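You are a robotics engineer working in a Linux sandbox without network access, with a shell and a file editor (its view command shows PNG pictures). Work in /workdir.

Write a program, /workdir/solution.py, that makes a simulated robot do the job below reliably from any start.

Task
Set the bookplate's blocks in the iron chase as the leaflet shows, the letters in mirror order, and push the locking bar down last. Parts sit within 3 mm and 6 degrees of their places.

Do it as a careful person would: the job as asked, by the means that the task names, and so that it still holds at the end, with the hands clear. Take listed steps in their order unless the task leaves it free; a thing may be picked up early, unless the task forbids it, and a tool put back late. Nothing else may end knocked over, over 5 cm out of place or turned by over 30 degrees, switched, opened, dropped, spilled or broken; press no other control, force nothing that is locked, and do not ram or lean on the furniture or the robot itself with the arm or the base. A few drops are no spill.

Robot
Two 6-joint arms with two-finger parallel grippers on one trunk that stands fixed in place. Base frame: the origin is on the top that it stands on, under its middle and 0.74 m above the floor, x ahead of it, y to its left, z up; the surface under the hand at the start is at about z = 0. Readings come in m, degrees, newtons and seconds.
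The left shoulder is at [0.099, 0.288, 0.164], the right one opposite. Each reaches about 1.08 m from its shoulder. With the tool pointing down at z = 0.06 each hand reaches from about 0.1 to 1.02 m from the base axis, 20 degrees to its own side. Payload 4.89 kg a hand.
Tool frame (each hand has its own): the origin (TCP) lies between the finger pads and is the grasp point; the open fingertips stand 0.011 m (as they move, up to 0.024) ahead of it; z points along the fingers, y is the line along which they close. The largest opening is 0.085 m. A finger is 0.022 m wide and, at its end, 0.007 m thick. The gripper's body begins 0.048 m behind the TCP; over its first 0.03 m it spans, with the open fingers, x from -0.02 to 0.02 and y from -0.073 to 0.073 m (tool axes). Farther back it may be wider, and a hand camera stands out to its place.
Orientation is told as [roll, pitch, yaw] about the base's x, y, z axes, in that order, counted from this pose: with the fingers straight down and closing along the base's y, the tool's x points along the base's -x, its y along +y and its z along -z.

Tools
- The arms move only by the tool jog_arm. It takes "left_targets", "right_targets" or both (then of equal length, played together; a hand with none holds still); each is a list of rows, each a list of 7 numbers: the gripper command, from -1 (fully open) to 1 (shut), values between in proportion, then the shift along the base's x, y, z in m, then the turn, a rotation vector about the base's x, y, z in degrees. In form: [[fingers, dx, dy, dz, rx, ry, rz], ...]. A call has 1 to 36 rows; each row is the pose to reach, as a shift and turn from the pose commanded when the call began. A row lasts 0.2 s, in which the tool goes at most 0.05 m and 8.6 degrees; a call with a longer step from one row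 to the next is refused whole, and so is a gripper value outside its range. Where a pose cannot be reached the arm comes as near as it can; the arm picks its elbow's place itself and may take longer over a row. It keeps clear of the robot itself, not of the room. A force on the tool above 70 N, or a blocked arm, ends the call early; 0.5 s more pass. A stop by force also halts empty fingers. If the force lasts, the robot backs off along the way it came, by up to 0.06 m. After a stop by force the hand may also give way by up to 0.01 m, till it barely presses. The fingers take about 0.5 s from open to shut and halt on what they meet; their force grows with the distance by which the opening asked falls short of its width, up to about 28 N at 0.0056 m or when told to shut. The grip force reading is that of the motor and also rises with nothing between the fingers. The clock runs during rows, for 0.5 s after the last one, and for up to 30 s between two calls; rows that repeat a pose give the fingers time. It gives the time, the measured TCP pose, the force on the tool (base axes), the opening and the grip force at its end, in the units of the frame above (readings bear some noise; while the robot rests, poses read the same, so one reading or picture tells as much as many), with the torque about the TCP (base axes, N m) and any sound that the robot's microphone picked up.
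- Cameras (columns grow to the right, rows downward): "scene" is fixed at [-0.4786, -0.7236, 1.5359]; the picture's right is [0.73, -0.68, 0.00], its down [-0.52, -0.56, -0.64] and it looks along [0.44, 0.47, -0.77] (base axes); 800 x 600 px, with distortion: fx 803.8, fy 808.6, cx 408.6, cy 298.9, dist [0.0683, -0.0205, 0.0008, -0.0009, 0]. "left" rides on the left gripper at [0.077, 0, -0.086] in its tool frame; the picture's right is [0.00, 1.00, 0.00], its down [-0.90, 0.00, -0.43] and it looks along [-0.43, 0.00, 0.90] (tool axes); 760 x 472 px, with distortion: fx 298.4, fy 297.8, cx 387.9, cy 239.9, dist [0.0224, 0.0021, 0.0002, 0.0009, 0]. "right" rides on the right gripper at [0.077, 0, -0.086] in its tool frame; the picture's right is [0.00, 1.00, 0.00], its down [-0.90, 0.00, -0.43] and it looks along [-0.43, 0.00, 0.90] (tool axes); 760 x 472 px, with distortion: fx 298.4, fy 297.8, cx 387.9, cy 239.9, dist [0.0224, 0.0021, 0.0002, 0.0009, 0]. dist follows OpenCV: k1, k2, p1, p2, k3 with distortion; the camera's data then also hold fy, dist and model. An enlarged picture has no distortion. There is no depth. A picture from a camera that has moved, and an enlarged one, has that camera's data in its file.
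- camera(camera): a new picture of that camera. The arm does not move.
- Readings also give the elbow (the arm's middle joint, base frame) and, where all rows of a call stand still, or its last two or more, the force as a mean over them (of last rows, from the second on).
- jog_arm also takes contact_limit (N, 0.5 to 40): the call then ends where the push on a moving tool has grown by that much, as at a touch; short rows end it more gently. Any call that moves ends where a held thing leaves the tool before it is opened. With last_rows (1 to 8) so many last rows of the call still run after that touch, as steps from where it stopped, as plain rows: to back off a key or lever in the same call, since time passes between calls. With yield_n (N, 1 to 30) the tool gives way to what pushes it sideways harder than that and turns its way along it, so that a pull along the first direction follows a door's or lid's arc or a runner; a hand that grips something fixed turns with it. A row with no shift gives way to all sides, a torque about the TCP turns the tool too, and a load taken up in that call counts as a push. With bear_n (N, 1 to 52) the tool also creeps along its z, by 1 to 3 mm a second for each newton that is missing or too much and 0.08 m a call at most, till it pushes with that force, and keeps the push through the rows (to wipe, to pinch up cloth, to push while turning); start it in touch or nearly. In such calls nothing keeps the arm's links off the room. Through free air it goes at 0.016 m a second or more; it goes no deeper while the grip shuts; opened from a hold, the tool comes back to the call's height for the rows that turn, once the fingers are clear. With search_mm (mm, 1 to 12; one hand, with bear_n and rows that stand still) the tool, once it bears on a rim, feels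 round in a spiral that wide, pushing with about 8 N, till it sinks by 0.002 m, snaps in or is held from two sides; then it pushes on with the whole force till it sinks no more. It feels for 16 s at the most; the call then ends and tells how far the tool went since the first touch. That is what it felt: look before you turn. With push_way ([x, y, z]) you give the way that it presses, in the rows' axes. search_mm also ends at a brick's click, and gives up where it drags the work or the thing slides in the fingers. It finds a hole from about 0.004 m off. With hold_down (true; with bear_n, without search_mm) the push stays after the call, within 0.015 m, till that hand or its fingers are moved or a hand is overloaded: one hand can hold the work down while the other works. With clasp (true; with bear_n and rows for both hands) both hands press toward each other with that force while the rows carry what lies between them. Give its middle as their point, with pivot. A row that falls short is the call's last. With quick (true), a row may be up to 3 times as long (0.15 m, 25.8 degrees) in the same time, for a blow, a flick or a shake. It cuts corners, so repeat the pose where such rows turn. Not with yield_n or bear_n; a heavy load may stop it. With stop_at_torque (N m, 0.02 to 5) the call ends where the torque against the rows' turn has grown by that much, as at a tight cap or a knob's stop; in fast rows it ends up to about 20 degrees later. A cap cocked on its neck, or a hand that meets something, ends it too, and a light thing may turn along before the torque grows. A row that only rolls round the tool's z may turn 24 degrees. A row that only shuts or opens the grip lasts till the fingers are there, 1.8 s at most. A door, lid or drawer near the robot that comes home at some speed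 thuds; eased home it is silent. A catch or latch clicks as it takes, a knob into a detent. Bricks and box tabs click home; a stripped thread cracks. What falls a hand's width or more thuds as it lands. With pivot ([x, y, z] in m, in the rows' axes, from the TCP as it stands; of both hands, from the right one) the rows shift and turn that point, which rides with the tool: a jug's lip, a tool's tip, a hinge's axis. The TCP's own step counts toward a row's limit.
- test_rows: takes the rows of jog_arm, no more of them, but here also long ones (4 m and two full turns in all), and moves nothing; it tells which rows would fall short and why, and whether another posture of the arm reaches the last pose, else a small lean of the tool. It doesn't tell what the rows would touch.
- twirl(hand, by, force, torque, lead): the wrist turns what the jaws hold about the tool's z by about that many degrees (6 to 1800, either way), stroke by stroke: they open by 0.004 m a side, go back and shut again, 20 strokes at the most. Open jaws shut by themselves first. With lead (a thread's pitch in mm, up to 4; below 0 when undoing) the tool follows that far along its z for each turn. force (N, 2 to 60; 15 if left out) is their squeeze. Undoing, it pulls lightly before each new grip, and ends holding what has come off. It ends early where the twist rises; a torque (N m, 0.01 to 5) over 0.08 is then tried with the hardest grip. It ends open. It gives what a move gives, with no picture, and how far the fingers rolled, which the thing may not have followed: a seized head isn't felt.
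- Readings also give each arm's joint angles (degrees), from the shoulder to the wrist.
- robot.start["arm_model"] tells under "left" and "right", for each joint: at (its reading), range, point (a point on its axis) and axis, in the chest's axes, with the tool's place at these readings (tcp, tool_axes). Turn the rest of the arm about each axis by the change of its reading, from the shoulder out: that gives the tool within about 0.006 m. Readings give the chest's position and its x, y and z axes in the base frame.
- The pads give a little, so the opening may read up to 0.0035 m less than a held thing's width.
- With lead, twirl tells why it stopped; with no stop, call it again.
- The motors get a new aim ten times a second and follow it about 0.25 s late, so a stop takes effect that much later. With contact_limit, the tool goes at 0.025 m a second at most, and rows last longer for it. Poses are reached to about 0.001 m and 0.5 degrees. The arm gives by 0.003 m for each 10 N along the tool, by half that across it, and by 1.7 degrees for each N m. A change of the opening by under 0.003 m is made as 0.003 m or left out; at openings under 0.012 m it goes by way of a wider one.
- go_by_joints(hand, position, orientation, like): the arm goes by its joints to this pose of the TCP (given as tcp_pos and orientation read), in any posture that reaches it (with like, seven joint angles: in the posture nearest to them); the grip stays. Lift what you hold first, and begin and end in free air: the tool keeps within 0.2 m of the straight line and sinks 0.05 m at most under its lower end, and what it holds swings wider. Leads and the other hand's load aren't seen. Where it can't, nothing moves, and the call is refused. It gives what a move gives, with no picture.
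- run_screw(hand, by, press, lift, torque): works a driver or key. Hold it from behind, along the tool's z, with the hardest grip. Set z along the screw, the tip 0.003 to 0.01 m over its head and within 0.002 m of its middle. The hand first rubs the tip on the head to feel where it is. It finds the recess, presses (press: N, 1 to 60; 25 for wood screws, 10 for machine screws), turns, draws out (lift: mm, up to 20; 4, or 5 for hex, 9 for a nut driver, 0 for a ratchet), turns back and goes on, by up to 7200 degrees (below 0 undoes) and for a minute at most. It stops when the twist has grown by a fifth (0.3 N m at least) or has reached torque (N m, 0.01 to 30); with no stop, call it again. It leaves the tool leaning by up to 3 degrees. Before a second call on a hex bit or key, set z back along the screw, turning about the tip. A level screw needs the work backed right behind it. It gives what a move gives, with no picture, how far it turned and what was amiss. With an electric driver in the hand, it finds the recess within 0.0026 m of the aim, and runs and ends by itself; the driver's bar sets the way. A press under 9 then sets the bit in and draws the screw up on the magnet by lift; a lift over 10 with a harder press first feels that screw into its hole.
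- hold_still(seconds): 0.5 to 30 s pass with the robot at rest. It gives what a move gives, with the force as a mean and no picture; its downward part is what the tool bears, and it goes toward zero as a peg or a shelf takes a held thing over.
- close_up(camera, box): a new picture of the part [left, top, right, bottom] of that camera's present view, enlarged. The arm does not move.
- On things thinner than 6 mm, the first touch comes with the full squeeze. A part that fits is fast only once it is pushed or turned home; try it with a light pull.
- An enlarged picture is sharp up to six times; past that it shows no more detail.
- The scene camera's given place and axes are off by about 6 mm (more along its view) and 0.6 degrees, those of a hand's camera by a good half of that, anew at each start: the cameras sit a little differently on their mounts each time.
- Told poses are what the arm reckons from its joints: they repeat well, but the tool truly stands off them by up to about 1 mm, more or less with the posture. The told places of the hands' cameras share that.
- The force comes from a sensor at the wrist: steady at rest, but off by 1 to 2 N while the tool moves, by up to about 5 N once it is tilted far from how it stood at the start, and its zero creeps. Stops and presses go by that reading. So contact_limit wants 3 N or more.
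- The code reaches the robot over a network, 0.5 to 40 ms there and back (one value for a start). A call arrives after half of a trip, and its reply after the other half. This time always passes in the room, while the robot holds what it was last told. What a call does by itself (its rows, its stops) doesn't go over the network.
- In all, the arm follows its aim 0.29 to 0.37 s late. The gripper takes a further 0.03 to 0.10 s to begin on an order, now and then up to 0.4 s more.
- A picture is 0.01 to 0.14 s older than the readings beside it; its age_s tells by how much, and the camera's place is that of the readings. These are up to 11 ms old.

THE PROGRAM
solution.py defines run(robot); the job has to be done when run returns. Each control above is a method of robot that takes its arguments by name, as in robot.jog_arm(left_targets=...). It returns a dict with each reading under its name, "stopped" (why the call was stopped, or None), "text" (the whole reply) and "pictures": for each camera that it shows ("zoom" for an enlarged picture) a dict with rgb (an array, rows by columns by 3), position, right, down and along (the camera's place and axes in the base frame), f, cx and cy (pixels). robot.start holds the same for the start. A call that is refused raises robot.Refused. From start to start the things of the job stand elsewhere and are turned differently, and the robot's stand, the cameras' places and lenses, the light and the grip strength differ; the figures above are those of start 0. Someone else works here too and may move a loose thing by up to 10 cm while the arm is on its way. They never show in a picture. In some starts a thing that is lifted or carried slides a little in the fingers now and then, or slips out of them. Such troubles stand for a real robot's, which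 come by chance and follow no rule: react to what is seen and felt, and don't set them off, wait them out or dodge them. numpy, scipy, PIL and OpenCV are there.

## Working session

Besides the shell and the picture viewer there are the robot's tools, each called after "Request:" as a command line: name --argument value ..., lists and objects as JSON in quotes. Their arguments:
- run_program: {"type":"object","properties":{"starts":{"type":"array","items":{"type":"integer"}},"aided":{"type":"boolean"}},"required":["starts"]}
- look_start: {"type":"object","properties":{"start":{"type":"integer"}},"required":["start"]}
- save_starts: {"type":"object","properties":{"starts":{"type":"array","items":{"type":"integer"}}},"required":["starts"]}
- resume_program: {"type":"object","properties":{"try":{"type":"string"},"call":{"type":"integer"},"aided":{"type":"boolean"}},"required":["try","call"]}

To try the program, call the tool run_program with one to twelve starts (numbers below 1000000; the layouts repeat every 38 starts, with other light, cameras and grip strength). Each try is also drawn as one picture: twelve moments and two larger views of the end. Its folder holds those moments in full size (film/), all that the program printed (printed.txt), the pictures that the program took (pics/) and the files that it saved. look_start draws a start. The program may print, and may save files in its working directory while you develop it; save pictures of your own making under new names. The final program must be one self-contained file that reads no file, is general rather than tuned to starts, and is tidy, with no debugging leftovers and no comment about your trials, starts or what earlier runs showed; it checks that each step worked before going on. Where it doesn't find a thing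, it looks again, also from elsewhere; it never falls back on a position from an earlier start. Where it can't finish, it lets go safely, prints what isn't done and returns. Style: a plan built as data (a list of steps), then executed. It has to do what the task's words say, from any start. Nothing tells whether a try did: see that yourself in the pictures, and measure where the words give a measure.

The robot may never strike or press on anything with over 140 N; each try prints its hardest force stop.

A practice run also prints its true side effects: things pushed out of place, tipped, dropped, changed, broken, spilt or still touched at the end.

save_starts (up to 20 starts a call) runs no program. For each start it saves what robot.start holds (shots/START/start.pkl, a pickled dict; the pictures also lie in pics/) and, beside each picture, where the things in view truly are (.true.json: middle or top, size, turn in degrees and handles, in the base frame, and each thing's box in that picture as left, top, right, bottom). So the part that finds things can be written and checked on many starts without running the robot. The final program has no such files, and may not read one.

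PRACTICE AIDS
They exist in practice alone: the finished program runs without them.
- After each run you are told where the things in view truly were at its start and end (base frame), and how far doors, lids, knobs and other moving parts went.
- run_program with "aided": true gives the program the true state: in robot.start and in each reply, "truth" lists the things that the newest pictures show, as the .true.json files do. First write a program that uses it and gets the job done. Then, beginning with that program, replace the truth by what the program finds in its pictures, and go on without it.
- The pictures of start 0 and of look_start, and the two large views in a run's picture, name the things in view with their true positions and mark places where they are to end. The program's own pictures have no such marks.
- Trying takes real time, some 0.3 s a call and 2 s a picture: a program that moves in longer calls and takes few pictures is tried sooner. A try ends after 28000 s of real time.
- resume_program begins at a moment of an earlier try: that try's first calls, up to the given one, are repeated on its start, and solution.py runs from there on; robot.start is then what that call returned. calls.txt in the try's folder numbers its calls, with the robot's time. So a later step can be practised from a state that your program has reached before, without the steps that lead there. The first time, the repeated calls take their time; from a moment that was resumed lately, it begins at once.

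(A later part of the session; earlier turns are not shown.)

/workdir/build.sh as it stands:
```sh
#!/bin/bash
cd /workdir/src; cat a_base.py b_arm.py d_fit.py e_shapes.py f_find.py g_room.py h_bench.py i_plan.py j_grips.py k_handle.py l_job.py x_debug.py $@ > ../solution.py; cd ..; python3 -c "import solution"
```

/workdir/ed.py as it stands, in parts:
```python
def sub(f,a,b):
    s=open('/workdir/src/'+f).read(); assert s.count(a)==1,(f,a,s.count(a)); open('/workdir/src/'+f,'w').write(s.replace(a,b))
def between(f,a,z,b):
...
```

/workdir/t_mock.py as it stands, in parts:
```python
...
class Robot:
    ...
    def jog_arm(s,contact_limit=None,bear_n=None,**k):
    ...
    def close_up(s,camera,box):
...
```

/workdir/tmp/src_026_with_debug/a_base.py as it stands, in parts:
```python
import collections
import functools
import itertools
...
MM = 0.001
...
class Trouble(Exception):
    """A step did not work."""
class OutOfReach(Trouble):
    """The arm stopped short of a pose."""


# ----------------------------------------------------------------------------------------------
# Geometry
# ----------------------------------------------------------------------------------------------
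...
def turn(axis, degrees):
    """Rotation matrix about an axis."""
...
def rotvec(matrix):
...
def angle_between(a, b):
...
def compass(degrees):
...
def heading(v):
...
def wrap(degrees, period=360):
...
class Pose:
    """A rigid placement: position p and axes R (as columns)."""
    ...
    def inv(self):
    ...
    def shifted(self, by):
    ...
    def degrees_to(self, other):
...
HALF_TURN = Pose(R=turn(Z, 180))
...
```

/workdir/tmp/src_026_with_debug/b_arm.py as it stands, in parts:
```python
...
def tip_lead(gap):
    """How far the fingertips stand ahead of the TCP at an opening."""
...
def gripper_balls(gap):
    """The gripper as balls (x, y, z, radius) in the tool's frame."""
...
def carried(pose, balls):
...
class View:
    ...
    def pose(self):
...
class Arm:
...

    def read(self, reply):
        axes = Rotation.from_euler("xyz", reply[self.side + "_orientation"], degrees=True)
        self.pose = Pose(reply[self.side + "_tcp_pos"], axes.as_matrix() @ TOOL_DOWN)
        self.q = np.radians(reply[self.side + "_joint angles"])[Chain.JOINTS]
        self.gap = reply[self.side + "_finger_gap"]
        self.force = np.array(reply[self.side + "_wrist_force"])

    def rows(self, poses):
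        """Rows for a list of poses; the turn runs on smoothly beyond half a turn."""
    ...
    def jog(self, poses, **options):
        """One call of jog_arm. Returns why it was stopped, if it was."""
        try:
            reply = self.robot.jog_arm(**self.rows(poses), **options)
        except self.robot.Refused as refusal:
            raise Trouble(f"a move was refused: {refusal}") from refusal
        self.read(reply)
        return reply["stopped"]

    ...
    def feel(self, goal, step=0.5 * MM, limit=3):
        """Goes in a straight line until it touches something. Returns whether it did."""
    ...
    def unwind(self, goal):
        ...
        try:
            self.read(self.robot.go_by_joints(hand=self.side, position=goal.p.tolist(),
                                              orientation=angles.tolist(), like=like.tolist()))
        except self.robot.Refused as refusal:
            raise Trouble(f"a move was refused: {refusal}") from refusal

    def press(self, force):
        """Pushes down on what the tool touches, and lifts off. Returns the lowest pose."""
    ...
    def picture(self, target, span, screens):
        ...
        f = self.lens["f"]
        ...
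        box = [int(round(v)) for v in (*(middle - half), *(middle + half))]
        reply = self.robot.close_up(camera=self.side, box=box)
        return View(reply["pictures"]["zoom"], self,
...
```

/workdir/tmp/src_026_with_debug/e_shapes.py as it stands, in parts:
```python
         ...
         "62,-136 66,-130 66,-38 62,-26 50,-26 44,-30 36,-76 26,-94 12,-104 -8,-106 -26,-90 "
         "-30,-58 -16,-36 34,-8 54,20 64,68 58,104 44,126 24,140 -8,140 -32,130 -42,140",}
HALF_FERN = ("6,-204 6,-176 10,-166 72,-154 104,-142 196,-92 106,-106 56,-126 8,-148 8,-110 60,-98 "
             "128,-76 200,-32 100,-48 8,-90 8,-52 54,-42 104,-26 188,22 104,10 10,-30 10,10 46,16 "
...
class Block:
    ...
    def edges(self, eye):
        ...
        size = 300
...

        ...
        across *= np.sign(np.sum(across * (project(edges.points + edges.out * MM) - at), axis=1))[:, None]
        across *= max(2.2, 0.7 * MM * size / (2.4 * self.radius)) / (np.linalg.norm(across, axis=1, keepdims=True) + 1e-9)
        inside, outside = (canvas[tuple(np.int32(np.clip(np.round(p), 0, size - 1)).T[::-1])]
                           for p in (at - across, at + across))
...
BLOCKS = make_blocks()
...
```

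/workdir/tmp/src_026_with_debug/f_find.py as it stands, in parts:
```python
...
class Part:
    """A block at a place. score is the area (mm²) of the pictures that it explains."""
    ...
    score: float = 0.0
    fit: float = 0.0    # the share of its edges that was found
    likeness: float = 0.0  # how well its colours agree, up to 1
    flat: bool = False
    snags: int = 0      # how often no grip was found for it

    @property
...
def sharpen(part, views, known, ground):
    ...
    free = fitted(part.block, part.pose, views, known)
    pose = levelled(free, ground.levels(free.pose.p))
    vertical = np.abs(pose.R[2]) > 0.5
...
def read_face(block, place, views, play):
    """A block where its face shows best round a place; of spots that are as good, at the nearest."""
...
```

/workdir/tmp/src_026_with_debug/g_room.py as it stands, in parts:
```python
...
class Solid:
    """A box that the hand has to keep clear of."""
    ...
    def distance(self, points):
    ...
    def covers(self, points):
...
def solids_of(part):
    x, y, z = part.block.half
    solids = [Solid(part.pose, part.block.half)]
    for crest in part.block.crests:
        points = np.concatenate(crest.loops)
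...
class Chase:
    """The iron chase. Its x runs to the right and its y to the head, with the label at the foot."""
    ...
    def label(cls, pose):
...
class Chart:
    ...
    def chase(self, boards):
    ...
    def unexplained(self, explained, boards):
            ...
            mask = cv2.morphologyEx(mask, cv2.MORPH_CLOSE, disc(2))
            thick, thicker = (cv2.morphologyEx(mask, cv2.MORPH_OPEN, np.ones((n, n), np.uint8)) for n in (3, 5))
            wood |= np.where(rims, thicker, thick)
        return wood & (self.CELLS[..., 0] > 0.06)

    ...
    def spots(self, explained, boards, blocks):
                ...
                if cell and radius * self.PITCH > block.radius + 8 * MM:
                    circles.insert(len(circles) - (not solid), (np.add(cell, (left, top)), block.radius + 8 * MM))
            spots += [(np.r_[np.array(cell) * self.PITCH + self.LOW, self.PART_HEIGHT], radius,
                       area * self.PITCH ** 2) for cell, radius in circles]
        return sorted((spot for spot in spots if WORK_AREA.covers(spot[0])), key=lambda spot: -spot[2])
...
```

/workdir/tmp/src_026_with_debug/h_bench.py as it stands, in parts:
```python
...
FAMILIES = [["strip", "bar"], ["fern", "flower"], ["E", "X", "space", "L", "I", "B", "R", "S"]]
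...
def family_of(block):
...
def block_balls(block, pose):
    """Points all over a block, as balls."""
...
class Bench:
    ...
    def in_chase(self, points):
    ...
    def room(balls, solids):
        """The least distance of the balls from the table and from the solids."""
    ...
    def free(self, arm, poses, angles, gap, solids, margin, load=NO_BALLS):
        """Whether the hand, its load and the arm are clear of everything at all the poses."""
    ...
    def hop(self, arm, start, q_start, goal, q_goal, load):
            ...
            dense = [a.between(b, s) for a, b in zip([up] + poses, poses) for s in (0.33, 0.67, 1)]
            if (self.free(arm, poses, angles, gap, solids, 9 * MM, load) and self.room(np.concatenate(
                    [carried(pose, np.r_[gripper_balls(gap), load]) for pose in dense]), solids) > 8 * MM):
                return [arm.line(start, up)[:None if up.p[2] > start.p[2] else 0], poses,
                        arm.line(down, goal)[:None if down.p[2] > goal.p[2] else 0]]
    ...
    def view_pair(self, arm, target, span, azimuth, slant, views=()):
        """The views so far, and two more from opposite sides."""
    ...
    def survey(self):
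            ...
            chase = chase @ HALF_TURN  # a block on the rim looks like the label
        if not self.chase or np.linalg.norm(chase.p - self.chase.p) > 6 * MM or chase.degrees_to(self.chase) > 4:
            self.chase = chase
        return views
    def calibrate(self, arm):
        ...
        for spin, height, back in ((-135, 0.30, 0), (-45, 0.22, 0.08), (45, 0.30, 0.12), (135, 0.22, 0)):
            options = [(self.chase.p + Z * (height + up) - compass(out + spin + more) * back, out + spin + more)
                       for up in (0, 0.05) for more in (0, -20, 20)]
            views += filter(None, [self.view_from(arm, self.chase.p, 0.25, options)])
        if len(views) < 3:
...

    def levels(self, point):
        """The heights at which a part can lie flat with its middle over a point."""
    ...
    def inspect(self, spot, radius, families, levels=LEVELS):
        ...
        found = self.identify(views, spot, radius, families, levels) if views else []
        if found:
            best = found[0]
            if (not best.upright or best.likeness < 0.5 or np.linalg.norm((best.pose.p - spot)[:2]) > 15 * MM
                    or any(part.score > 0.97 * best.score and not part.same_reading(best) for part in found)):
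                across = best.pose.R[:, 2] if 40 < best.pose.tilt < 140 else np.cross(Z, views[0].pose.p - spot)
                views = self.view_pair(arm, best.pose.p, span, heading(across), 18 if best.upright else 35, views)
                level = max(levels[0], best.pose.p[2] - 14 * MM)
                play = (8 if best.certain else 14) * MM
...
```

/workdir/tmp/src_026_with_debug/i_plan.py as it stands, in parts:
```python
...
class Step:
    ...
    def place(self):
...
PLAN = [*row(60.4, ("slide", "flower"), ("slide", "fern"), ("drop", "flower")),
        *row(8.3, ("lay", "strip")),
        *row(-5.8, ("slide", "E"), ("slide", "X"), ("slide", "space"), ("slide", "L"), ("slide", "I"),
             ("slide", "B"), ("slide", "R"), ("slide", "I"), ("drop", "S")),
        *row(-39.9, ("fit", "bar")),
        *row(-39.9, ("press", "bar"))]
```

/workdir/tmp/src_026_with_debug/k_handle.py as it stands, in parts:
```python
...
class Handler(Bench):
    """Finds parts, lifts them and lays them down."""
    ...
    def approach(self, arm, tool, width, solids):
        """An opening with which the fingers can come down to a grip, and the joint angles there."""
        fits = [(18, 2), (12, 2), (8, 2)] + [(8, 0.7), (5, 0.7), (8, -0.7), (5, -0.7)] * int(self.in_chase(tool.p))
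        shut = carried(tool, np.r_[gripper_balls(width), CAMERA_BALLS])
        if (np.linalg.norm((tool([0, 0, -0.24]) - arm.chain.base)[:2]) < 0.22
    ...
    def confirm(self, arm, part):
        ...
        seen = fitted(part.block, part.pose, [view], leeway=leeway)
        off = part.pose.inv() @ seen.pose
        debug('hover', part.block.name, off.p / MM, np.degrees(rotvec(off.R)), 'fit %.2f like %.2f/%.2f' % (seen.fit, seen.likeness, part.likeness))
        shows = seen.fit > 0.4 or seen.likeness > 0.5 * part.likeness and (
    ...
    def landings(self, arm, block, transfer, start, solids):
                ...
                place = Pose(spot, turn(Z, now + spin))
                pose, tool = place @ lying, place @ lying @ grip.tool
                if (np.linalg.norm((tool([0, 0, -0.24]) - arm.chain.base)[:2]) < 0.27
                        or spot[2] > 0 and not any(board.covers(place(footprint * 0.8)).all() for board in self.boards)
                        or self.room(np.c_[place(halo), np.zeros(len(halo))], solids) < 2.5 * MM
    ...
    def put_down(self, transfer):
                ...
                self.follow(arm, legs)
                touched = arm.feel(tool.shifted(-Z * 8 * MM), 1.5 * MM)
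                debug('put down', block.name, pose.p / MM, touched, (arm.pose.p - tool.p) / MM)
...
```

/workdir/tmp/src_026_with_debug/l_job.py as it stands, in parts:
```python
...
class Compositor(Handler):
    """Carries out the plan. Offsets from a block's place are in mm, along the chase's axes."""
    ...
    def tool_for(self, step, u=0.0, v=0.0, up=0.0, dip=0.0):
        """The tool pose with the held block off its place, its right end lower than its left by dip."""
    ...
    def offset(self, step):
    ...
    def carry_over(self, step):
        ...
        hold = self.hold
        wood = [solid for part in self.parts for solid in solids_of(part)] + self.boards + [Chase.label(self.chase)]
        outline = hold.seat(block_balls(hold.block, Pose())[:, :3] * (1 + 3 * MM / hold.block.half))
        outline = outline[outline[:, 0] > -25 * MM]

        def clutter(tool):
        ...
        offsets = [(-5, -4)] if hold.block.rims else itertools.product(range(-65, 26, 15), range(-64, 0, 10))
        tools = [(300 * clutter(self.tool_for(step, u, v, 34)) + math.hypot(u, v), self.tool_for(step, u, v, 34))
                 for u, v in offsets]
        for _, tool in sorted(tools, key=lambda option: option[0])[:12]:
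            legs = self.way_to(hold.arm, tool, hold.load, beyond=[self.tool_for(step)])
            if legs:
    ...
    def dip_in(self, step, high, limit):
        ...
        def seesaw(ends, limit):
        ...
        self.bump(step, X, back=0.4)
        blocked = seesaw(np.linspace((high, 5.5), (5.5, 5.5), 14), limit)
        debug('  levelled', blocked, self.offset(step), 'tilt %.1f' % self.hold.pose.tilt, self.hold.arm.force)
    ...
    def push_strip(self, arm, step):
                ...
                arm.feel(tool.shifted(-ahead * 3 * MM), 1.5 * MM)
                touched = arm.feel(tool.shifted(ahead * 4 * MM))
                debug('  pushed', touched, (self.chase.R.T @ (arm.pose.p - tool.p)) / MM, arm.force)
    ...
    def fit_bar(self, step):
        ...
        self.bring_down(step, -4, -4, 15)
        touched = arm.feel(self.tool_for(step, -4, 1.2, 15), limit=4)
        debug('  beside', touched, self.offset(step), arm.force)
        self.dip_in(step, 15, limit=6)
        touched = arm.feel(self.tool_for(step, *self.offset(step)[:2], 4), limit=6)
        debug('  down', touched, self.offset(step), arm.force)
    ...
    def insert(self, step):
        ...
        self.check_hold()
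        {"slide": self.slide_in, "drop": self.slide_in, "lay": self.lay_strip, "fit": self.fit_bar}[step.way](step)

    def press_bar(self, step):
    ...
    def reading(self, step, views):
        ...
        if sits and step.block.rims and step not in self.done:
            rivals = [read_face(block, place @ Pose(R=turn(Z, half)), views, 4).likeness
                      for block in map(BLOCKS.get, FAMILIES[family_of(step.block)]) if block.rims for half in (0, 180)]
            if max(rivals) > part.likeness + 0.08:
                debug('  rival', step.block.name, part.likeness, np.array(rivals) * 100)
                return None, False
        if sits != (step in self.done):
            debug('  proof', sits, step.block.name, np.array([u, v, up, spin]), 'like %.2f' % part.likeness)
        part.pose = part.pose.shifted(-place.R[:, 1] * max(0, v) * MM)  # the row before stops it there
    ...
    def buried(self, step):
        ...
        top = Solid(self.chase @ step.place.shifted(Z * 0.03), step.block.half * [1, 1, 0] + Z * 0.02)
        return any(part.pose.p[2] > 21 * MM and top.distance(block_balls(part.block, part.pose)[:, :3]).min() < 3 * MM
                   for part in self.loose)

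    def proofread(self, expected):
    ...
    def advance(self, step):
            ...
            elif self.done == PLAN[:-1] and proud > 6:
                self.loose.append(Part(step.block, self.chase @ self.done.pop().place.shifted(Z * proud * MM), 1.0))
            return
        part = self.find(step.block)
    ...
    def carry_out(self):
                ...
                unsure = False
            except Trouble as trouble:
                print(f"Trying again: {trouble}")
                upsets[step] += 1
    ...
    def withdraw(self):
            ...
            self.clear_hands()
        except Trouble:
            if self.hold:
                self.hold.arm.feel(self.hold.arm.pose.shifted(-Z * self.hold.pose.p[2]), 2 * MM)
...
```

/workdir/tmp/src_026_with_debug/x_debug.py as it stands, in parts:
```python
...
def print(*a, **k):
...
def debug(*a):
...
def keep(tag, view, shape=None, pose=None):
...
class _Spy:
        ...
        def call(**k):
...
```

```bash
cd /workdir && grep -l Traceback runs/0{18,19,2}*/printed.txt; cat > tmp/tidy.py <<'EOF'
import re, sys
sys.path.insert(0, '/workdir')
from ed import sub, between

# debug lines out
for f in ('b_arm.py', 'h_bench.py', 'k_handle.py', 'l_job.py'):
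    s = open('/workdir/src/' + f).read()
    if f == 'h_bench.py':
        s = s.replace("        if found:\n            best, *others = found\n", "")
    if f == 'l_job.py':
        s = s.replace("        if sits != (step in self.done):\n", "")
    s = ''.join(l for l in s.splitlines(True) if not re.match(r'\s*(debug|keep)\(', l))
    open('/workdir/src/' + f, 'w').write(s)

sub('a_base.py', 'import collections\n', '''"""Sets a bookplate's blocks in the iron chase and locks them with the bar.

The job is the list of steps in PLAN. The hand cameras chart the table and tell the parts apart by
their shapes and reliefs. Each block is brought to its neighbours by touch, and the whole forme is
proofread from pictures after every step. When a step goes wrong, the robot empties its hands,
looks at everything anew and goes on from the first step that is not done.
"""

import collections
''')
sub('a_base.py', '''    """The arm stopped short of a pose."""
''', '''    """The arm stopped short of a pose."""


MISHAPS = (Trouble, ValueError, cv2.error)  # pictures that fit nothing may end in numerical errors
''')

# one way to call the robot
sub('b_arm.py', '''    def read(self, reply):
''', '''    def call(self, control, **arguments):
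        try:
            return control(**arguments)
        except self.robot.Refused as refusal:
            raise Trouble(f"the {self.side} arm refused a call: {refusal}") from refusal

    def read(self, reply):
''')
sub('b_arm.py', '''        try:
            reply = self.robot.jog_arm(**self.rows(poses), **options)
        except self.robot.Refused as refusal:
            raise Trouble(f"a move was refused: {refusal}") from refusal
''', '''        reply = self.call(self.robot.jog_arm, **self.rows(poses), **options)
''')
sub('b_arm.py', '''        try:
            self.read(self.robot.go_by_joints(hand=self.side, position=goal.p.tolist(),
                                              orientation=angles.tolist(), like=like.tolist()))
        except self.robot.Refused as refusal:
            raise Trouble(f"a move was refused: {refusal}") from refusal
''', '''        self.read(self.call(self.robot.go_by_joints, hand=self.side, position=goal.p.tolist(),
                            orientation=angles.tolist(), like=like.tolist()))
''')
sub('b_arm.py', 'self.robot.close_up(camera=self.side, box=box)', 'self.call(self.robot.close_up, camera=self.side, box=box)')

sub('e_shapes.py', '''        across *= max(2.2, 0.7 * MM * size / (2.4 * self.radius)) / (np.linalg.norm(across, axis=1, keepdims=True) + 1e-9)
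''', '''        across /= np.linalg.norm(across, axis=1, keepdims=True) + 1e-9
        across *= max(2.2, 0.7 * MM * size / (2.4 * self.radius))
''')
sub('e_shapes.py', '''-42,140",}''', '''-42,140",\n}''')

sub('f_find.py', '''    fit: float = 0.0    # the share of its edges that was found
    likeness: float = 0.0  # how well its colours agree, up to 1
    flat: bool = False
    snags: int = 0      # how often no grip was found for it
''', '''    fit: float = 0.0       # the share of its edges that was found
    likeness: float = 0.0  # how well its colours agree, up to 1
    flat: bool = False     # it lies level on something
    snags: int = 0         # how often no grip was found for it
''')
sub('f_find.py', 'ground.levels(free.pose.p)', 'ground.supports(free.pose.p)')
sub('h_bench.py', 'def levels(self, point):', 'def supports(self, point):')

sub('g_room.py', '''            thick, thicker = (cv2.morphologyEx(mask, cv2.MORPH_OPEN, np.ones((n, n), np.uint8)) for n in (3, 5))
''', '''            thick, thicker = (cv2.morphologyEx(mask, cv2.MORPH_OPEN, np.ones((n, n), np.uint8))
                              for n in (3, 5))
''')
sub('g_room.py', '''                    circles.insert(len(circles) - (not solid), (np.add(cell, (left, top)), block.radius + 8 * MM))
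''', '''                    circles.insert(len(circles) - (not solid),
                                   (np.add(cell, (left, top)), block.radius + 8 * MM))
''')

sub('h_bench.py', '''        if not self.chase or np.linalg.norm(chase.p - self.chase.p) > 6 * MM or chase.degrees_to(self.chase) > 4:
''', '''        if (not self.chase or np.linalg.norm(chase.p - self.chase.p) > 6 * MM
                or chase.degrees_to(self.chase) > 4):
''')
sub('h_bench.py', '''            options = [(self.chase.p + Z * (height + up) - compass(out + spin + more) * back, out + spin + more)
                       for up in (0, 0.05) for more in (0, -20, 20)]
''', '''            options = [(self.chase.p + Z * (height + up) - compass(yaw) * back, yaw)
                       for up in (0, 0.05) for yaw in out + spin + np.array([0, -20, 20])]
''')
sub('h_bench.py', '''                across = best.pose.R[:, 2] if 40 < best.pose.tilt < 140 else np.cross(Z, views[0].pose.p - spot)
                views = self.view_pair(arm, best.pose.p, span, heading(across), 18 if best.upright else 35, views)
''', '''                on_side = 40 < best.pose.tilt < 140
                across = best.pose.R[:, 2] if on_side else np.cross(Z, views[0].pose.p - spot)
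                slant = 18 if best.upright else 35
                views = self.view_pair(arm, best.pose.p, span, heading(across), slant, views)
''')
sub('h_bench.py', '''            if (self.free(arm, poses, angles, gap, solids, 9 * MM, load) and self.room(np.concatenate(
                    [carried(pose, np.r_[gripper_balls(gap), load]) for pose in dense]), solids) > 8 * MM):
''', '''            swept = np.concatenate([carried(pose, np.r_[gripper_balls(gap), load]) for pose in dense])
            if self.free(arm, poses, angles, gap, solids, 9 * MM, load) and self.room(swept, solids) > 8 * MM:
''')

sub('k_handle.py', '''        fits = [(18, 2), (12, 2), (8, 2)] + [(8, 0.7), (5, 0.7), (8, -0.7), (5, -0.7)] * int(self.in_chase(tool.p))
''', '''        fits = [(18, 2), (12, 2), (8, 2)]  # (slack of the opening, room to spare) in mm
        if self.in_chase(tool.p):
            fits += [(8, 0.7), (5, 0.7), (8, -0.7), (5, -0.7)]
''')
sub('k_handle.py', '''        off = part.pose.inv() @ seen.pose
''', '')
sub('k_handle.py', '''                pose, tool = place @ lying, place @ lying @ grip.tool
''', '''                pose, tool, core = place @ lying, place @ lying @ grip.tool, place(footprint * 0.8)
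''')
sub('k_handle.py', 'board.covers(place(footprint * 0.8)).all()', 'board.covers(core).all()')
sub('k_handle.py', '''                touched = arm.feel(tool.shifted(-Z * 8 * MM), 1.5 * MM)''', '''                arm.feel(tool.shifted(-Z * 8 * MM), 1.5 * MM)''')

sub('l_job.py', '''        wood = [solid for part in self.parts for solid in solids_of(part)] + self.boards + [Chase.label(self.chase)]
''', '''        wood = [solid for part in self.parts for solid in solids_of(part)]
        wood += self.boards + [Chase.label(self.chase)]
''')
sub('l_job.py', '''        tools = [(300 * clutter(self.tool_for(step, u, v, 34)) + math.hypot(u, v), self.tool_for(step, u, v, 34))
                 for u, v in offsets]
        for _, tool in sorted(tools, key=lambda option: option[0])[:12]:
''', '''        tools = [(self.tool_for(step, u, v, 34), math.hypot(u, v)) for u, v in offsets]
        for tool, _ in sorted(tools, key=lambda option: 300 * clutter(option[0]) + option[1])[:12]:
''')
sub('l_job.py', '''        {"slide": self.slide_in, "drop": self.slide_in, "lay": self.lay_strip, "fit": self.fit_bar}[step.way](step)
''', '''        ways = {"slide": self.slide_in, "drop": self.slide_in, "lay": self.lay_strip, "fit": self.fit_bar}
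        ways[step.way](step)
''')
sub('l_job.py', '''            rivals = [read_face(block, place @ Pose(R=turn(Z, half)), views, 4).likeness
                      for block in map(BLOCKS.get, FAMILIES[family_of(step.block)]) if block.rims for half in (0, 180)]
''', '''            family = [BLOCKS[name] for name in FAMILIES[family_of(step.block)]]
            rivals = [read_face(block, way, views, 4).likeness
                      for block in family if block.rims for way in (place, place @ HALF_TURN)]
''')
sub('l_job.py', '''        return any(part.pose.p[2] > 21 * MM and top.distance(block_balls(part.block, part.pose)[:, :3]).min() < 3 * MM
                   for part in self.loose)
''', '''        return any(top.distance(block_balls(part.block, part.pose)[:, :3]).min() < 3 * MM
                   for part in self.loose if part.pose.p[2] > 21 * MM)
''')
sub('l_job.py', '''                self.loose.append(Part(step.block, self.chase @ self.done.pop().place.shifted(Z * proud * MM), 1.0))
''', '''                perched = self.chase @ self.done.pop().place.shifted(Z * proud * MM)
                self.loose.append(Part(step.block, perched, 1.0))
''')
sub('l_job.py', '        blocked = seesaw(', '        seesaw(')
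sub('l_job.py', '                touched = arm.feel(tool.shifted(ahead * 4 * MM))', '                arm.feel(tool.shifted(ahead * 4 * MM))')
sub('l_job.py', '        touched = arm.feel(self.tool_for(step, -4, 1.2, 15), limit=4)', '        arm.feel(self.tool_for(step, -4, 1.2, 15), limit=4)')
sub('l_job.py', '        touched = arm.feel(self.tool_for(step, *self.offset(step)[:2], 4), limit=6)', '        arm.feel(self.tool_for(step, *self.offset(step)[:2], 4), limit=6)')
sub('l_job.py', '''            except Trouble as trouble:
                print(f"Trying again''', '''            except MISHAPS as trouble:
                print(f"Trying again''')
sub('l_job.py', '''        except Trouble:
            if self.hold:''', '''        except MISHAPS:
            if self.hold:''')
sub('l_job.py', '''        except Trouble as trouble:
            print(f"Stopped''', '''        except MISHAPS as trouble:
            print(f"Stopped''')
EOF
python3 tmp/tidy.py && diff -r tmp/src_026_with_debug src | grep -c . ; awk 'length>110 {print FILENAME":"FNR": "$0}' src/[a-l]_*.py; grep -n "levels(" t_*.py rec.py
```

```text
runs/021_start0/printed.txt
241
```

```bash
cd /workdir && cat >> src/x_debug.py <<'EOF'
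def _after(cls, name, show):
    f = getattr(cls, name)
    def g(self, *a, **k):
        r = f(self, *a, **k)
        try: m = show(self, r, *a, **k)
        except Exception as e: m = ('logerr', name, repr(e))
        if m: debug(*m)
        return r
    setattr(cls, name, g)
def _before(cls, name, show):
    f = getattr(cls, name)
    def g(self, *a, **k):
        try: m = show(self, *a, **k)
        except Exception as e: m = ('logerr', name, repr(e))
        if m: debug(*m)
        return f(self, *a, **k)
    setattr(cls, name, g)
_fitted, _LF = fitted, []
def fitted(block, pose, views, *a, **k):
    r = _fitted(block, pose, views, *a, **k); _LF[:] = [pose, r, views]; return r
def _lf(tag, pose):
    r = _LF[1]; off = pose.inv() @ r.pose
    return (tag, r.block.name, off.p / MM, np.degrees(rotvec(off.R)), 'fit %.2f like %.2f' % (r.fit, r.likeness))
_after(Arm, 'press', lambda s, r, f: ('  pressed tip z %.1f' % ((r.p[2] - tip_lead(0)) / MM),))
_after(Arm, 'unwind', lambda s, r, g: ('UNWOUND',))
_after(Bench, 'survey', lambda s, r: ('survey chase', s.chase.p / MM, round(s.chase.yaw), len(s.boards), 'boards', len(s.cloths), 'cloths'))
_after(Bench, 'calibrate', lambda s, r, arm: ('calibrated', arm.side, s.chase.p / MM, round(s.chase.yaw, 1)))
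_after(Bench, 'measure_chase', lambda s, r, v: ('chase', (s.chase.inv() @ r[0]).p / MM, round(wrap(r[0].yaw - s.chase.yaw), 2), 'fit %.2f' % r[1]))
_after(Bench, 'inspect', lambda s, b, spot, *a: ('seen', b.block.name, b.pose.p / MM, 'yaw %.1f tilt %.1f flat %d like %.2f fit %.2f score %.0f' % (b.pose.yaw, b.pose.tilt, b.flat, b.likeness, b.fit, b.score)) if b else ('nothing at', spot / MM))
_confirm = Handler.confirm
def _dbg_confirm(self, arm, part):
    try: _confirm(self, arm, part)
    except Trouble: keep('hover_' + part.block.name, _LF[2][0], part.block, _LF[1].pose); raise
    finally: debug(*_lf('hover', part.pose))
Handler.confirm = _dbg_confirm
_check_hold = Compositor.check_hold
def _dbg_hold(self):
    pose = self.hold.pose
    try: _check_hold(self)
    finally: debug(*_lf('in hand', pose))
Compositor.check_hold = _dbg_hold
_before(Handler, 'pick', lambda s, arm, part, grip, legs: ('pick', _sys._getframe(2).f_code.co_name, part.block.name, arm.side, 'lean %.0f' % angle_between((part.pose @ grip.tool).R[:, 2], -Z), 'askew' * grip.askew))
_before(Handler, 'draw_out', lambda s: ('gripped', s.hold.block.name, 'gap %.1f of %.1f' % (s.hold.arm.gap / MM, s.hold.grip.width / MM)))
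_after(Handler, 'put_down', lambda s, r, t: ('put down', s.loose[-1].block.name, s.loose[-1].pose.p / MM, t.up))
_after(Compositor, 'bump', lambda s, r, step, way, **k: ('  bump', way, s.offset(step)))
_after(Compositor, 'dip_in', lambda s, r, step, *a, **k: ('  levelled', s.offset(step), 'tilt %.1f' % s.hold.pose.tilt))
_after(Compositor, 'press_bar', lambda s, r, step: ('  proud', r))
def _rd(s, r, step, views):
    if r[1] != (step in s.done):
        p = r[0]
        return ('  proof', r[1], step.block.name) + (((s.chase @ step.place).inv()(p.pose.p) / MM, 'like %.2f' % p.likeness) if p else ())
_after(Compositor, 'reading', _rd)
EOF
cat > final.sh <<'EOF'
#!/bin/bash
cd /workdir/src; cat a_base.py b_arm.py d_fit.py e_shapes.py f_find.py g_room.py h_bench.py i_plan.py j_grips.py k_handle.py l_job.py > ../solution.py; cd ..; python3 -c "import solution"; grep -c "debug\|keep(" solution.py; md5sum solution.py
EOF
chmod +x final.sh; ./final.sh; cat > tmp/lint.py <<'EOF'
import ast, sys, builtins, collections
src = open('/workdir/solution.py').read(); tree = ast.parse(src)
loads = collections.Counter(n.id for n in ast.walk(tree) if isinstance(n, ast.Name) and isinstance(n.ctx, ast.Load))
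attrs = collections.Counter(n.attr for n in ast.walk(tree) if isinstance(n, ast.Attribute) and isinstance(n.ctx, ast.Load))
stores = {n.id for n in ast.walk(tree) if isinstance(n, ast.Name) and isinstance(n.ctx, ast.Store)} | {a.arg for n in ast.walk(tree) if isinstance(n, ast.arguments) for a in n.args + n.kwonlyargs + [x for x in (n.vararg, n.kwarg) if x]}
defs = {n.name for n in ast.walk(tree) if isinstance(n, (ast.FunctionDef, ast.ClassDef))} | {n.name for n in ast.walk(tree) if isinstance(n, ast.ExceptHandler) and n.name}
imps = {(a.asname or a.name) for n in ast.walk(tree) if isinstance(n, (ast.Import, ast.ImportFrom)) for a in n.names}
print('undefined', [n for n in loads if n not in stores | defs | imps and not hasattr(builtins, n)])
print('unused', [n for n in defs | imps | stores if not loads[n] and not attrs[n] and not n.startswith('_')])
print('attr stored only', {n.attr for n in ast.walk(tree) if isinstance(n, ast.Attribute) and isinstance(n.ctx, ast.Store) and not attrs[n.attr]})
for f in ast.walk(tree):
    if isinstance(f, ast.FunctionDef):
        l = {n.id for n in ast.walk(f) if isinstance(n, ast.Name) and isinstance(n.ctx, ast.Load)}
        s = {n.id for n in ast.walk(f) if isinstance(n, ast.Name) and isinstance(n.ctx, ast.Store)} | {a.arg for a in f.args.args}
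        u = [x for x in s - l if x not in ('_', 'self', 'cls')]
        if u: print(f.name, u)
print('long', [i + 1 for i, l in enumerate(src.split('\n')) if len(l) > 110], 'lines', src.count('\n'))
EOF
python3 tmp/lint.py; sed -n 1,200p t_mock.py | head -40
```

```text
0
cfe933d6a57c225f72e8463b99a35f26  solution.py
undefined []
unused []
attr stored only {'force'}
solids_of ['y', 'x']
long [] lines 2402
"""Offline planning test: perfect kinematics, truth for vision."""
import sys,time,traceback,io,contextlib
from dev import *
from truthdb import layout
S=load_src('a_base','b_arm','d_fit','e_shapes','f_find','g_room','h_bench','i_plan','j_grips','k_handle','l_job')
from scipy.spatial.transform import Rotation
Z=S.Z; LOG=[]
S.debug=lambda *a: LOG.append(' '.join(map(str,a))); S.keep=lambda *a: None
class Robot:
    class Refused(Exception): pass
    def __init__(s,start):
        s.start=start; s.st=dict(start); s.n=0; s.t=0; s.c=None
    def jog_arm(s,contact_limit=None,bear_n=None,**k):
        s.n+=1
        for side in('left','right'):
            if side+'_targets' in k:
                rows=k[side+'_targets']; a=s.c.arms[side=='right']; q=a.q; last=a.pose; s.t+=0.2*len(rows)+0.5
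                assert len(rows)<=36
                for r in rows:
                    p=S.Pose(a.pose.p+r[1:4],Rotation.from_rotvec(r[4:],degrees=True).as_matrix()@a.pose.R)
                    assert np.linalg.norm(p.p-last.p)<0.0501 and p.degrees_to(last)<8.61; last=p
                    q2=a.chain.solve(p,q); q=q if q2 is None else q2
                s.st[side+'_tcp_pos']=p.p; s.st[side+'_orientation']=Rotation.from_matrix(p.R@S.TOOL_DOWN.T).as_euler('xyz',degrees=True)
                j=np.zeros(7); j[S.Chain.JOINTS]=np.degrees(q); s.st[side+'_joint angles']=j
                s.st[side+'_finger_gap']=max(s.width if r[0]>0.99 else 0,0.0425*(1-r[0]))
        return dict(s.st,stopped='force on the tool changed' if s.touch and contact_limit else None)
    touch=False
    width=0
    def test_rows(s,**k): s.n+=1; return dict(text='ok')
    def close_up(s,camera,box):
        c=s.c.arms[camera=='right'].pose@S.CAMERA; s.n+=1
        return dict(pictures=dict(zoom=dict(rgb=np.random.randint(0,255,(472,760,3)),f=600,cx=380,cy=236,position=c.p,right=c.R[:,0],down=c.R[:,1],along=c.R[:,2])))
def quiet(f,*a):
    n=len(LOG)
    try: f(*a)
    except S.Trouble: pass
    del LOG[n:]
class C(S.Compositor):
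    vision=False
    def inspect(s,spot,radius,fam):
```

```bash
cd /workdir && python3 - <<'EOF'
from ed import sub
sub('b_arm.py', '''        self.force = np.array(reply[self.side + "_wrist_force"])\n''', '')
sub('g_room.py', '''    x, y, z = part.block.half
    solids = [Solid(part.pose, part.block.half)]
''', '''    solids, z = [Solid(part.pose, part.block.half)], part.block.half[2]
''')
EOF
./final.sh; python3 tmp/lint.py; (timeout 500 python3 t_mock.py 1 0 32 2>&1 | tail -5); ./build.sh; cp -r src tmp/src_026
```

```text
0
fa978d771b07141961d6b2841d1317ad  solution.py
undefined []
unused []
attr stored only set()
long [] lines 2400
0 15/14 calls 472 t 670 cpu 13 
32 15/14 calls 412 t 596 cpu 7 
```

Request:
run_program --starts '[70,71,72,73,74,75,7,78,84,85,87,88]'

```text
start 70: the program ran to its end; ended at 989 s after 622 calls; force stops 0; side effects: none; picture: runs/026_start70/film.png
truly, at the start (base frame, m): iron chase middle [0.305, 0.063, 0.009], turned 167.0 degrees; letter e block middle [0.283, 0.323, 0.02], turned 4.0 degrees; letter x block middle [0.475, 0.248, 0.012], turned -4.0 degrees; blank space block middle [0.207, 0.256, 0.018], turned -178.0 degrees; letter i block middle [0.359, 0.205, 0.02], turned -105.0 degrees; letter b block middle [0.438, 0.312, 0.02], turned 154.0 degrees; letter r block middle [0.34, 0.386, 0.018], turned -51.0 degrees; letter s block middle [0.406, 0.375, 0.02], turned -163.0 degrees; fern block middle [0.431, -0.273, 0.02], turned -177.0 degrees; flower block middle [0.436, -0.138, 0.02], turned 32.0 degrees; flower block middle [0.354, -0.294, 0.02], turned 99.0 degrees; spacing strip middle [0.332, -0.16, 0.015], turned -81.0 degrees; locking bar middle [0.162, -0.245, 0.025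], turned -155.0 degrees; bookplate leaflet middle [0.609, 0.074, 0.133], turned -94.0 degrees; type board middle [0.325, 0.28, 0.004], turned -90.0 degrees; block board middle [0.326, -0.198, 0.004], turned -80.0 degrees
truly, at the end (base frame, m): iron chase middle [0.305, 0.063, 0.009], turned 167.0 degrees; letter e block middle [0.242, 0.1, 0.018], turned 167.0 degrees; letter x block middle [0.263, 0.095, 0.018], turned 167.0 degrees; blank space block middle [0.281, 0.091, 0.016], turned 167.0 degrees; letter l block middle [0.296, 0.088, 0.018], turned 167.0 degrees; letter i block middle [0.363, 0.072, 0.018], turned 167.0 degrees; letter b block middle [0.326, 0.081, 0.018], turned 167.0 degrees; letter r block middle [0.347, 0.076, 0.018], turned 167.0 degrees; letter i block middle [0.31, 0.084, 0.018], turned -13.0 degrees; letter s block middle [0.377, 0.069, 0.018], turned 167.0 degrees; fern block middle [0.296, 0.029, 0.018], turned 167.0 degrees; flower block middle [0.244, 0.041, 0.018], turned -13.0 degrees; flower block middle [0.349, 0.017, 0.018], turned 167.0 degrees; spacing strip middle [0.305, 0.061, 0.013], turned -13.0 degrees; locking bar middle [0.316, 0.111, 0.026], turned 167.0 degrees
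locked.
 622  989 END cpu 111 wall 1395
........................................................................................................................................................................................................................................................................................................................................................................................................................................................................................................................................................................................................................................................................................................................................................................................................................................................................................................................................................................................................................................................................................................................................................................................................................................................................................................................................................................................................................................................................................................................................................................................................................................................................................................................................................................................................................................................................................................................................................................................................................................................................................................................................................................................................................................................................................................................................................................................................................................................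........................................ END calls 622 ['All blocks are set and the bar is locked']

start 71: the program ran to its end; ended at 1236 s after 725 calls; force stops 0; side effects: none; picture: runs/026_start71/film.png
truly, at the start (base frame, m): iron chase middle [0.279, -0.028, 0.009], turned -82.0 degrees; letter e block middle [0.302, 0.355, 0.01], turned -84.0 degrees; letter x block middle [0.429, 0.214, 0.02], turned -81.0 degrees; blank space block middle [0.131, 0.219, 0.01], turned 24.0 degrees; letter l block middle [0.124, 0.289, 0.012], turned 125.0 degrees; letter i block middle [0.462, 0.159, 0.006], turned 19.0 degrees; letter b block middle [0.359, 0.118, 0.017], turned 157.0 degrees; letter r block middle [0.372, 0.178, 0.02], turned -39.0 degrees; letter i block middle [0.181, 0.301, 0.012], turned -165.0 degrees; letter s block middle [0.255, 0.337, 0.018], turned 136.0 degrees; fern block middle [0.347, -0.25, 0.02], turned -85.0 degrees; flower block middle [0.421, -0.232, 0.02], turned -163.0 degrees; flower block middle [0.429, -0.344, 0.02], turned 105.0 degrees; spacing strip middle [0.278, -0.24, 0.015], turned -81.0 degrees; locking bar middle [0.162, -0.319, 0.025], turned 166.0 degrees; bookplate leaflet middle [0.613, -0.005, 0.133], turned -94.0 degrees
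truly, at the end (base frame, m): iron chase middle [0.279, -0.028, 0.009], turned -82.0 degrees; letter e block middle [0.267, -0.1, 0.018], turned -82.0 degrees; letter x block middle [0.264, -0.079, 0.018], turned -82.0 degrees; blank space block middle [0.261, -0.06, 0.016], turned -82.0 degrees; letter l block middle [0.259, -0.045, 0.018], turned -82.0 degrees; letter i block middle [0.25, 0.024, 0.018], turned 98.0 degrees; letter b block middle [0.255, -0.014, 0.018], turned -82.0 degrees; letter r block middle [0.252, 0.007, 0.018], turned -82.0 degrees; letter i block middle [0.257, -0.03, 0.018], turned 98.0 degrees; letter s block middle [0.248, 0.038, 0.018], turned -82.0 degrees; fern block middle [0.314, -0.023, 0.018], turned -82.0 degrees; flower block middle [0.306, 0.03, 0.018], turned -82.0 degrees; flower block middle [0.321, -0.077, 0.018], turned 98.0 degrees; spacing strip middle [0.281, -0.027, 0.013], turned -82.0 degrees; locking bar middle [0.23, -0.035, 0.026], turned 98.0 degrees
locked.
 725 1236 END cpu 133 wall 1653
......................................................................................................................................................................................................................................................................................................................................................................................................................................................................................................................................................................................................................................................................................................................................................................................................................................................................................................................................................................................................................................................................................................................................................................................................................................................................................................................................................................................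.......................................................................................................................................................................................................................................................................................................................................................................................................................................................................................................................................................................................................................................................................................................................................................................................................................................................................................................................................................................................................................................................................................................... END calls 725 ['All blocks are set and the bar is locked']

start 72: the program ran to its end; ended at 1150 s after 700 calls; force stops 0; side effects: none; picture: runs/026_start72/film.png
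truly, at the start (base frame, m): iron chase middle [0.328, 0.052, 0.009], turned -82.0 degrees; letter e block middle [0.331, 0.276, 0.02], turned -87.0 degrees; letter x block middle [0.388, 0.208, 0.02], turned 160.0 degrees; letter i block middle [0.352, 0.347, 0.02], turned -109.0 degrees; letter b block middle [0.442, 0.305, 0.02], turned 140.0 degrees; letter r block middle [0.458, 0.244, 0.017], turned 74.0 degrees; letter i block middle [0.238, 0.307, 0.02], turned 105.0 degrees; letter s block middle [0.303, 0.2, 0.02], turned -175.0 degrees; fern block middle [0.355, -0.162, 0.02], turned -131.0 degrees; flower block middle [0.469, -0.227, 0.019], turned 141.0 degrees; flower block middle [0.392, -0.309, 0.018], turned 74.0 degrees; spacing strip middle [0.28, -0.2, 0.015], turned -92.0 degrees; locking bar middle [0.14, -0.26, 0.02], turned -94.0 degrees; bookplate leaflet middle [0.593, 0.047, 0.133], turned -91.0 degrees; block board middle [0.335, -0.2, 0.004], turned -90.0 degrees; type board middle [0.331, 0.276, 0.004], turned -91.0 degrees
truly, at the end (base frame, m): iron chase middle [0.329, 0.052, 0.009], turned -82.0 degrees; letter e block middle [0.316, -0.02, 0.018], turned -82.0 degrees; letter x block middle [0.313, 0.001, 0.018], turned -82.0 degrees; blank space block middle [0.311, 0.02, 0.016], turned 98.0 degrees; letter l block middle [0.308, 0.035, 0.018], turned -82.0 degrees; letter i block middle [0.306, 0.05, 0.018], turned -82.0 degrees; letter b block middle [0.304, 0.066, 0.018], turned -82.0 degrees; letter r block middle [0.301, 0.087, 0.018], turned -82.0 degrees; letter i block middle [0.299, 0.104, 0.018], turned 98.0 degrees; letter s block middle [0.297, 0.117, 0.018], turned -82.0 degrees; fern block middle [0.363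, 0.056, 0.018], turned -82.0 degrees; flower block middle [0.356, 0.11, 0.018], turned 98.0 degrees; flower block middle [0.37, 0.003, 0.018], turned 98.0 degrees; spacing strip middle [0.33, 0.052, 0.013], turned -82.0 degrees; locking bar middle [0.28, 0.045, 0.026], turned -82.0 degrees
locked.
 700 1150 END cpu 115 wall 1519
....................................................................................................................................................................................................................................................................................................................................................................................................................................................................................................................................................................................................................................................................................................................................................................................................................................................................................................................................................................................................................................................................................................................................................................................................................................................................................................................................................................................................................................................................................................................................................................................................................................................................................................................................................................................................................................................................................................................................................................................................................................................................................................................................................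............................................................................................................................................................................................................................................................................................................................................ END calls 700 ['All blocks are set and the bar is locked']

start 73: the program ran to its end; ended at 1153 s after 699 calls; force stops 0; side effects: none; picture: runs/026_start73/film.png
truly, at the start (base frame, m): iron chase middle [0.289, 0.063, 0.009], turned 166.0 degrees; letter e block middle [0.341, 0.216, 0.02], turned 76.0 degrees; letter x block middle [0.399, 0.342, 0.02], turned -97.0 degrees; letter i block middle [0.264, 0.224, 0.02], turned -162.0 degrees; letter b block middle [0.417, 0.256, 0.02], turned -170.0 degrees; letter r block middle [0.331, 0.311, 0.02], turned 17.0 degrees; letter i block middle [0.246, 0.347, 0.02], turned 63.0 degrees; letter s block middle [0.455, 0.201, 0.017], turned -89.0 degrees; fern block middle [0.363, -0.13, 0.02], turned 140.0 degrees; flower block middle [0.457, -0.122, 0.02], turned 0.0 degrees; flower block middle [0.443, -0.214, 0.02], turned 162.0 degrees; locking bar middle [0.139, -0.224, 0.02], turned 62.0 degrees; bookplate leaflet middle [0.6, 0.037, 0.133], turned -89.0 degrees; block board middle [0.335, -0.2, 0.004], turned -90.0 degrees; type board middle [0.325, 0.28, 0.004], turned -90.0 degrees
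truly, at the end (base frame, m): iron chase middle [0.289, 0.063, 0.009], turned 166.0 degrees; letter e block middle [0.228, 0.102, 0.018], turned 166.0 degrees; letter x block middle [0.248, 0.096, 0.018], turned 166.0 degrees; blank space block middle [0.266, 0.092, 0.016], turned -14.0 degrees; letter l block middle [0.281, 0.088, 0.018], turned 166.0 degrees; letter i block middle [0.348, 0.071, 0.018], turned 166.0 degrees; letter b block middle [0.311, 0.08, 0.018], turned 166.0 degrees; letter r block middle [0.332, 0.075, 0.018], turned 166.0 degrees; letter i block middle [0.295, 0.084, 0.018], turned -14.0 degrees; letter s block middle [0.362, 0.067, 0.018], turned 166.0 degrees; fern block middle [0.28, 0.029, 0.018], turned 166.0 degrees; flower block middle [0.228, 0.043, 0.018], turned -14.0 degrees; flower block middle [0.333, 0.016, 0.018], turned 166.0 degrees; spacing strip middle [0.289, 0.061, 0.013], turned 166.0 degrees; locking bar middle [0.302, 0.111, 0.026], turned 166.0 degrees
locked.
 699 1153 END cpu 113 wall 1529
........................................................................................................................................................................................................................................................................................................................................................................................................................................................................................................................................................................................................................................................................................................................................................................................................................................................................................................................................................................................................................................................................................................................................................................................................................................................................................................................................................................................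........................................................................................................................................................................................................................................................................................................................................................................................................................................................................................................................................................................................................................................................................................................................................................................................................................................................................................................................................................................................................................................................................................................ END calls 699 ['All blocks are set and the bar is locked']

start 74: the program ran to its end; ended at 1253 s after 754 calls; force stops 0; side effects: none; picture: runs/026_start74/film.png
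truly, at the start (base frame, m): iron chase middle [0.265, -0.01, 0.009], turned -90.0 degrees; letter e block middle [0.393, 0.275, 0.02], turned 167.0 degrees; letter x block middle [0.263, 0.104, 0.012], turned 129.0 degrees; blank space block middle [0.081, 0.158, 0.01], turned -54.0 degrees; letter i block middle [0.401, 0.134, 0.018], turned 72.0 degrees; letter b block middle [0.332, 0.329, 0.02], turned 91.0 degrees; letter r block middle [0.348, 0.271, 0.02], turned -82.0 degrees; letter i block middle [0.147, 0.31, 0.017], turned 63.0 degrees; fern block middle [0.292, -0.342, 0.02], turned 89.0 degrees; flower block middle [0.314, -0.157, 0.02], turned 36.0 degrees; flower block middle [0.414, -0.329, 0.02], turned 10.0 degrees; spacing strip middle [0.23, -0.25, 0.015], turned -92.0 degrees; locking bar middle [0.117, -0.285, 0.025], turned -44.0 degrees; bookplate leaflet middle [0.565, 0.027, 0.133], turned -89.0 degrees
truly, at the end (base frame, m): iron chase middle [0.266, -0.01, 0.009], turned -90.0 degrees; letter e block middle [0.243, -0.08, 0.018], turned -90.0 degrees; letter x block middle [0.243, -0.059, 0.018], turned -90.0 degrees; blank space block middle [0.243, -0.04, 0.016], turned 90.0 degrees; letter l block middle [0.243, -0.025, 0.018], turned -90.0 degrees; letter i block middle [0.243, -0.01, 0.018], turned 90.0 degrees; letter b block middle [0.243, 0.007, 0.018], turned -90.0 degrees; letter r block middle [0.243, 0.028, 0.018], turned -90.0 degrees; letter i block middle [0.243, 0.045, 0.018], turned 90.0 degrees; letter s block middle [0.243, 0.059, 0.018], turned -90.0 degrees; fern block middle [0.3, -0.01, 0.018], turned -90.0 degrees; flower block middle [0.3, 0.044, 0.018], turned 90.0 degrees; flower block middle [0.3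, -0.064, 0.018], turned 90.0 degrees; spacing strip middle [0.267, -0.01, 0.013], turned -90.0 degrees; locking bar middle [0.216, -0.01, 0.026], turned -90.0 degrees
locked.
 754 1253 END cpu 129 wall 1645
................................................................................................................................................................................................................................................................................................................................................................................................................................................................................................................................................................................................................................................................................................................................................................................................................................................................................................................................................................................................................................................................................................................................................................................................................................................................................................................................................................................................................................................................................................................................................................................................................................................................................................................................................................................................................................................................................................................................................................................................................................................................................................................................................................................................................................................................................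................................................................................................................................................................................................................ END calls 754 ['All blocks are set and the bar is locked']

start 75: the program ran to its end; ended at 1265 s after 758 calls; force stops 0; side effects: none; picture: runs/026_start75/film.png
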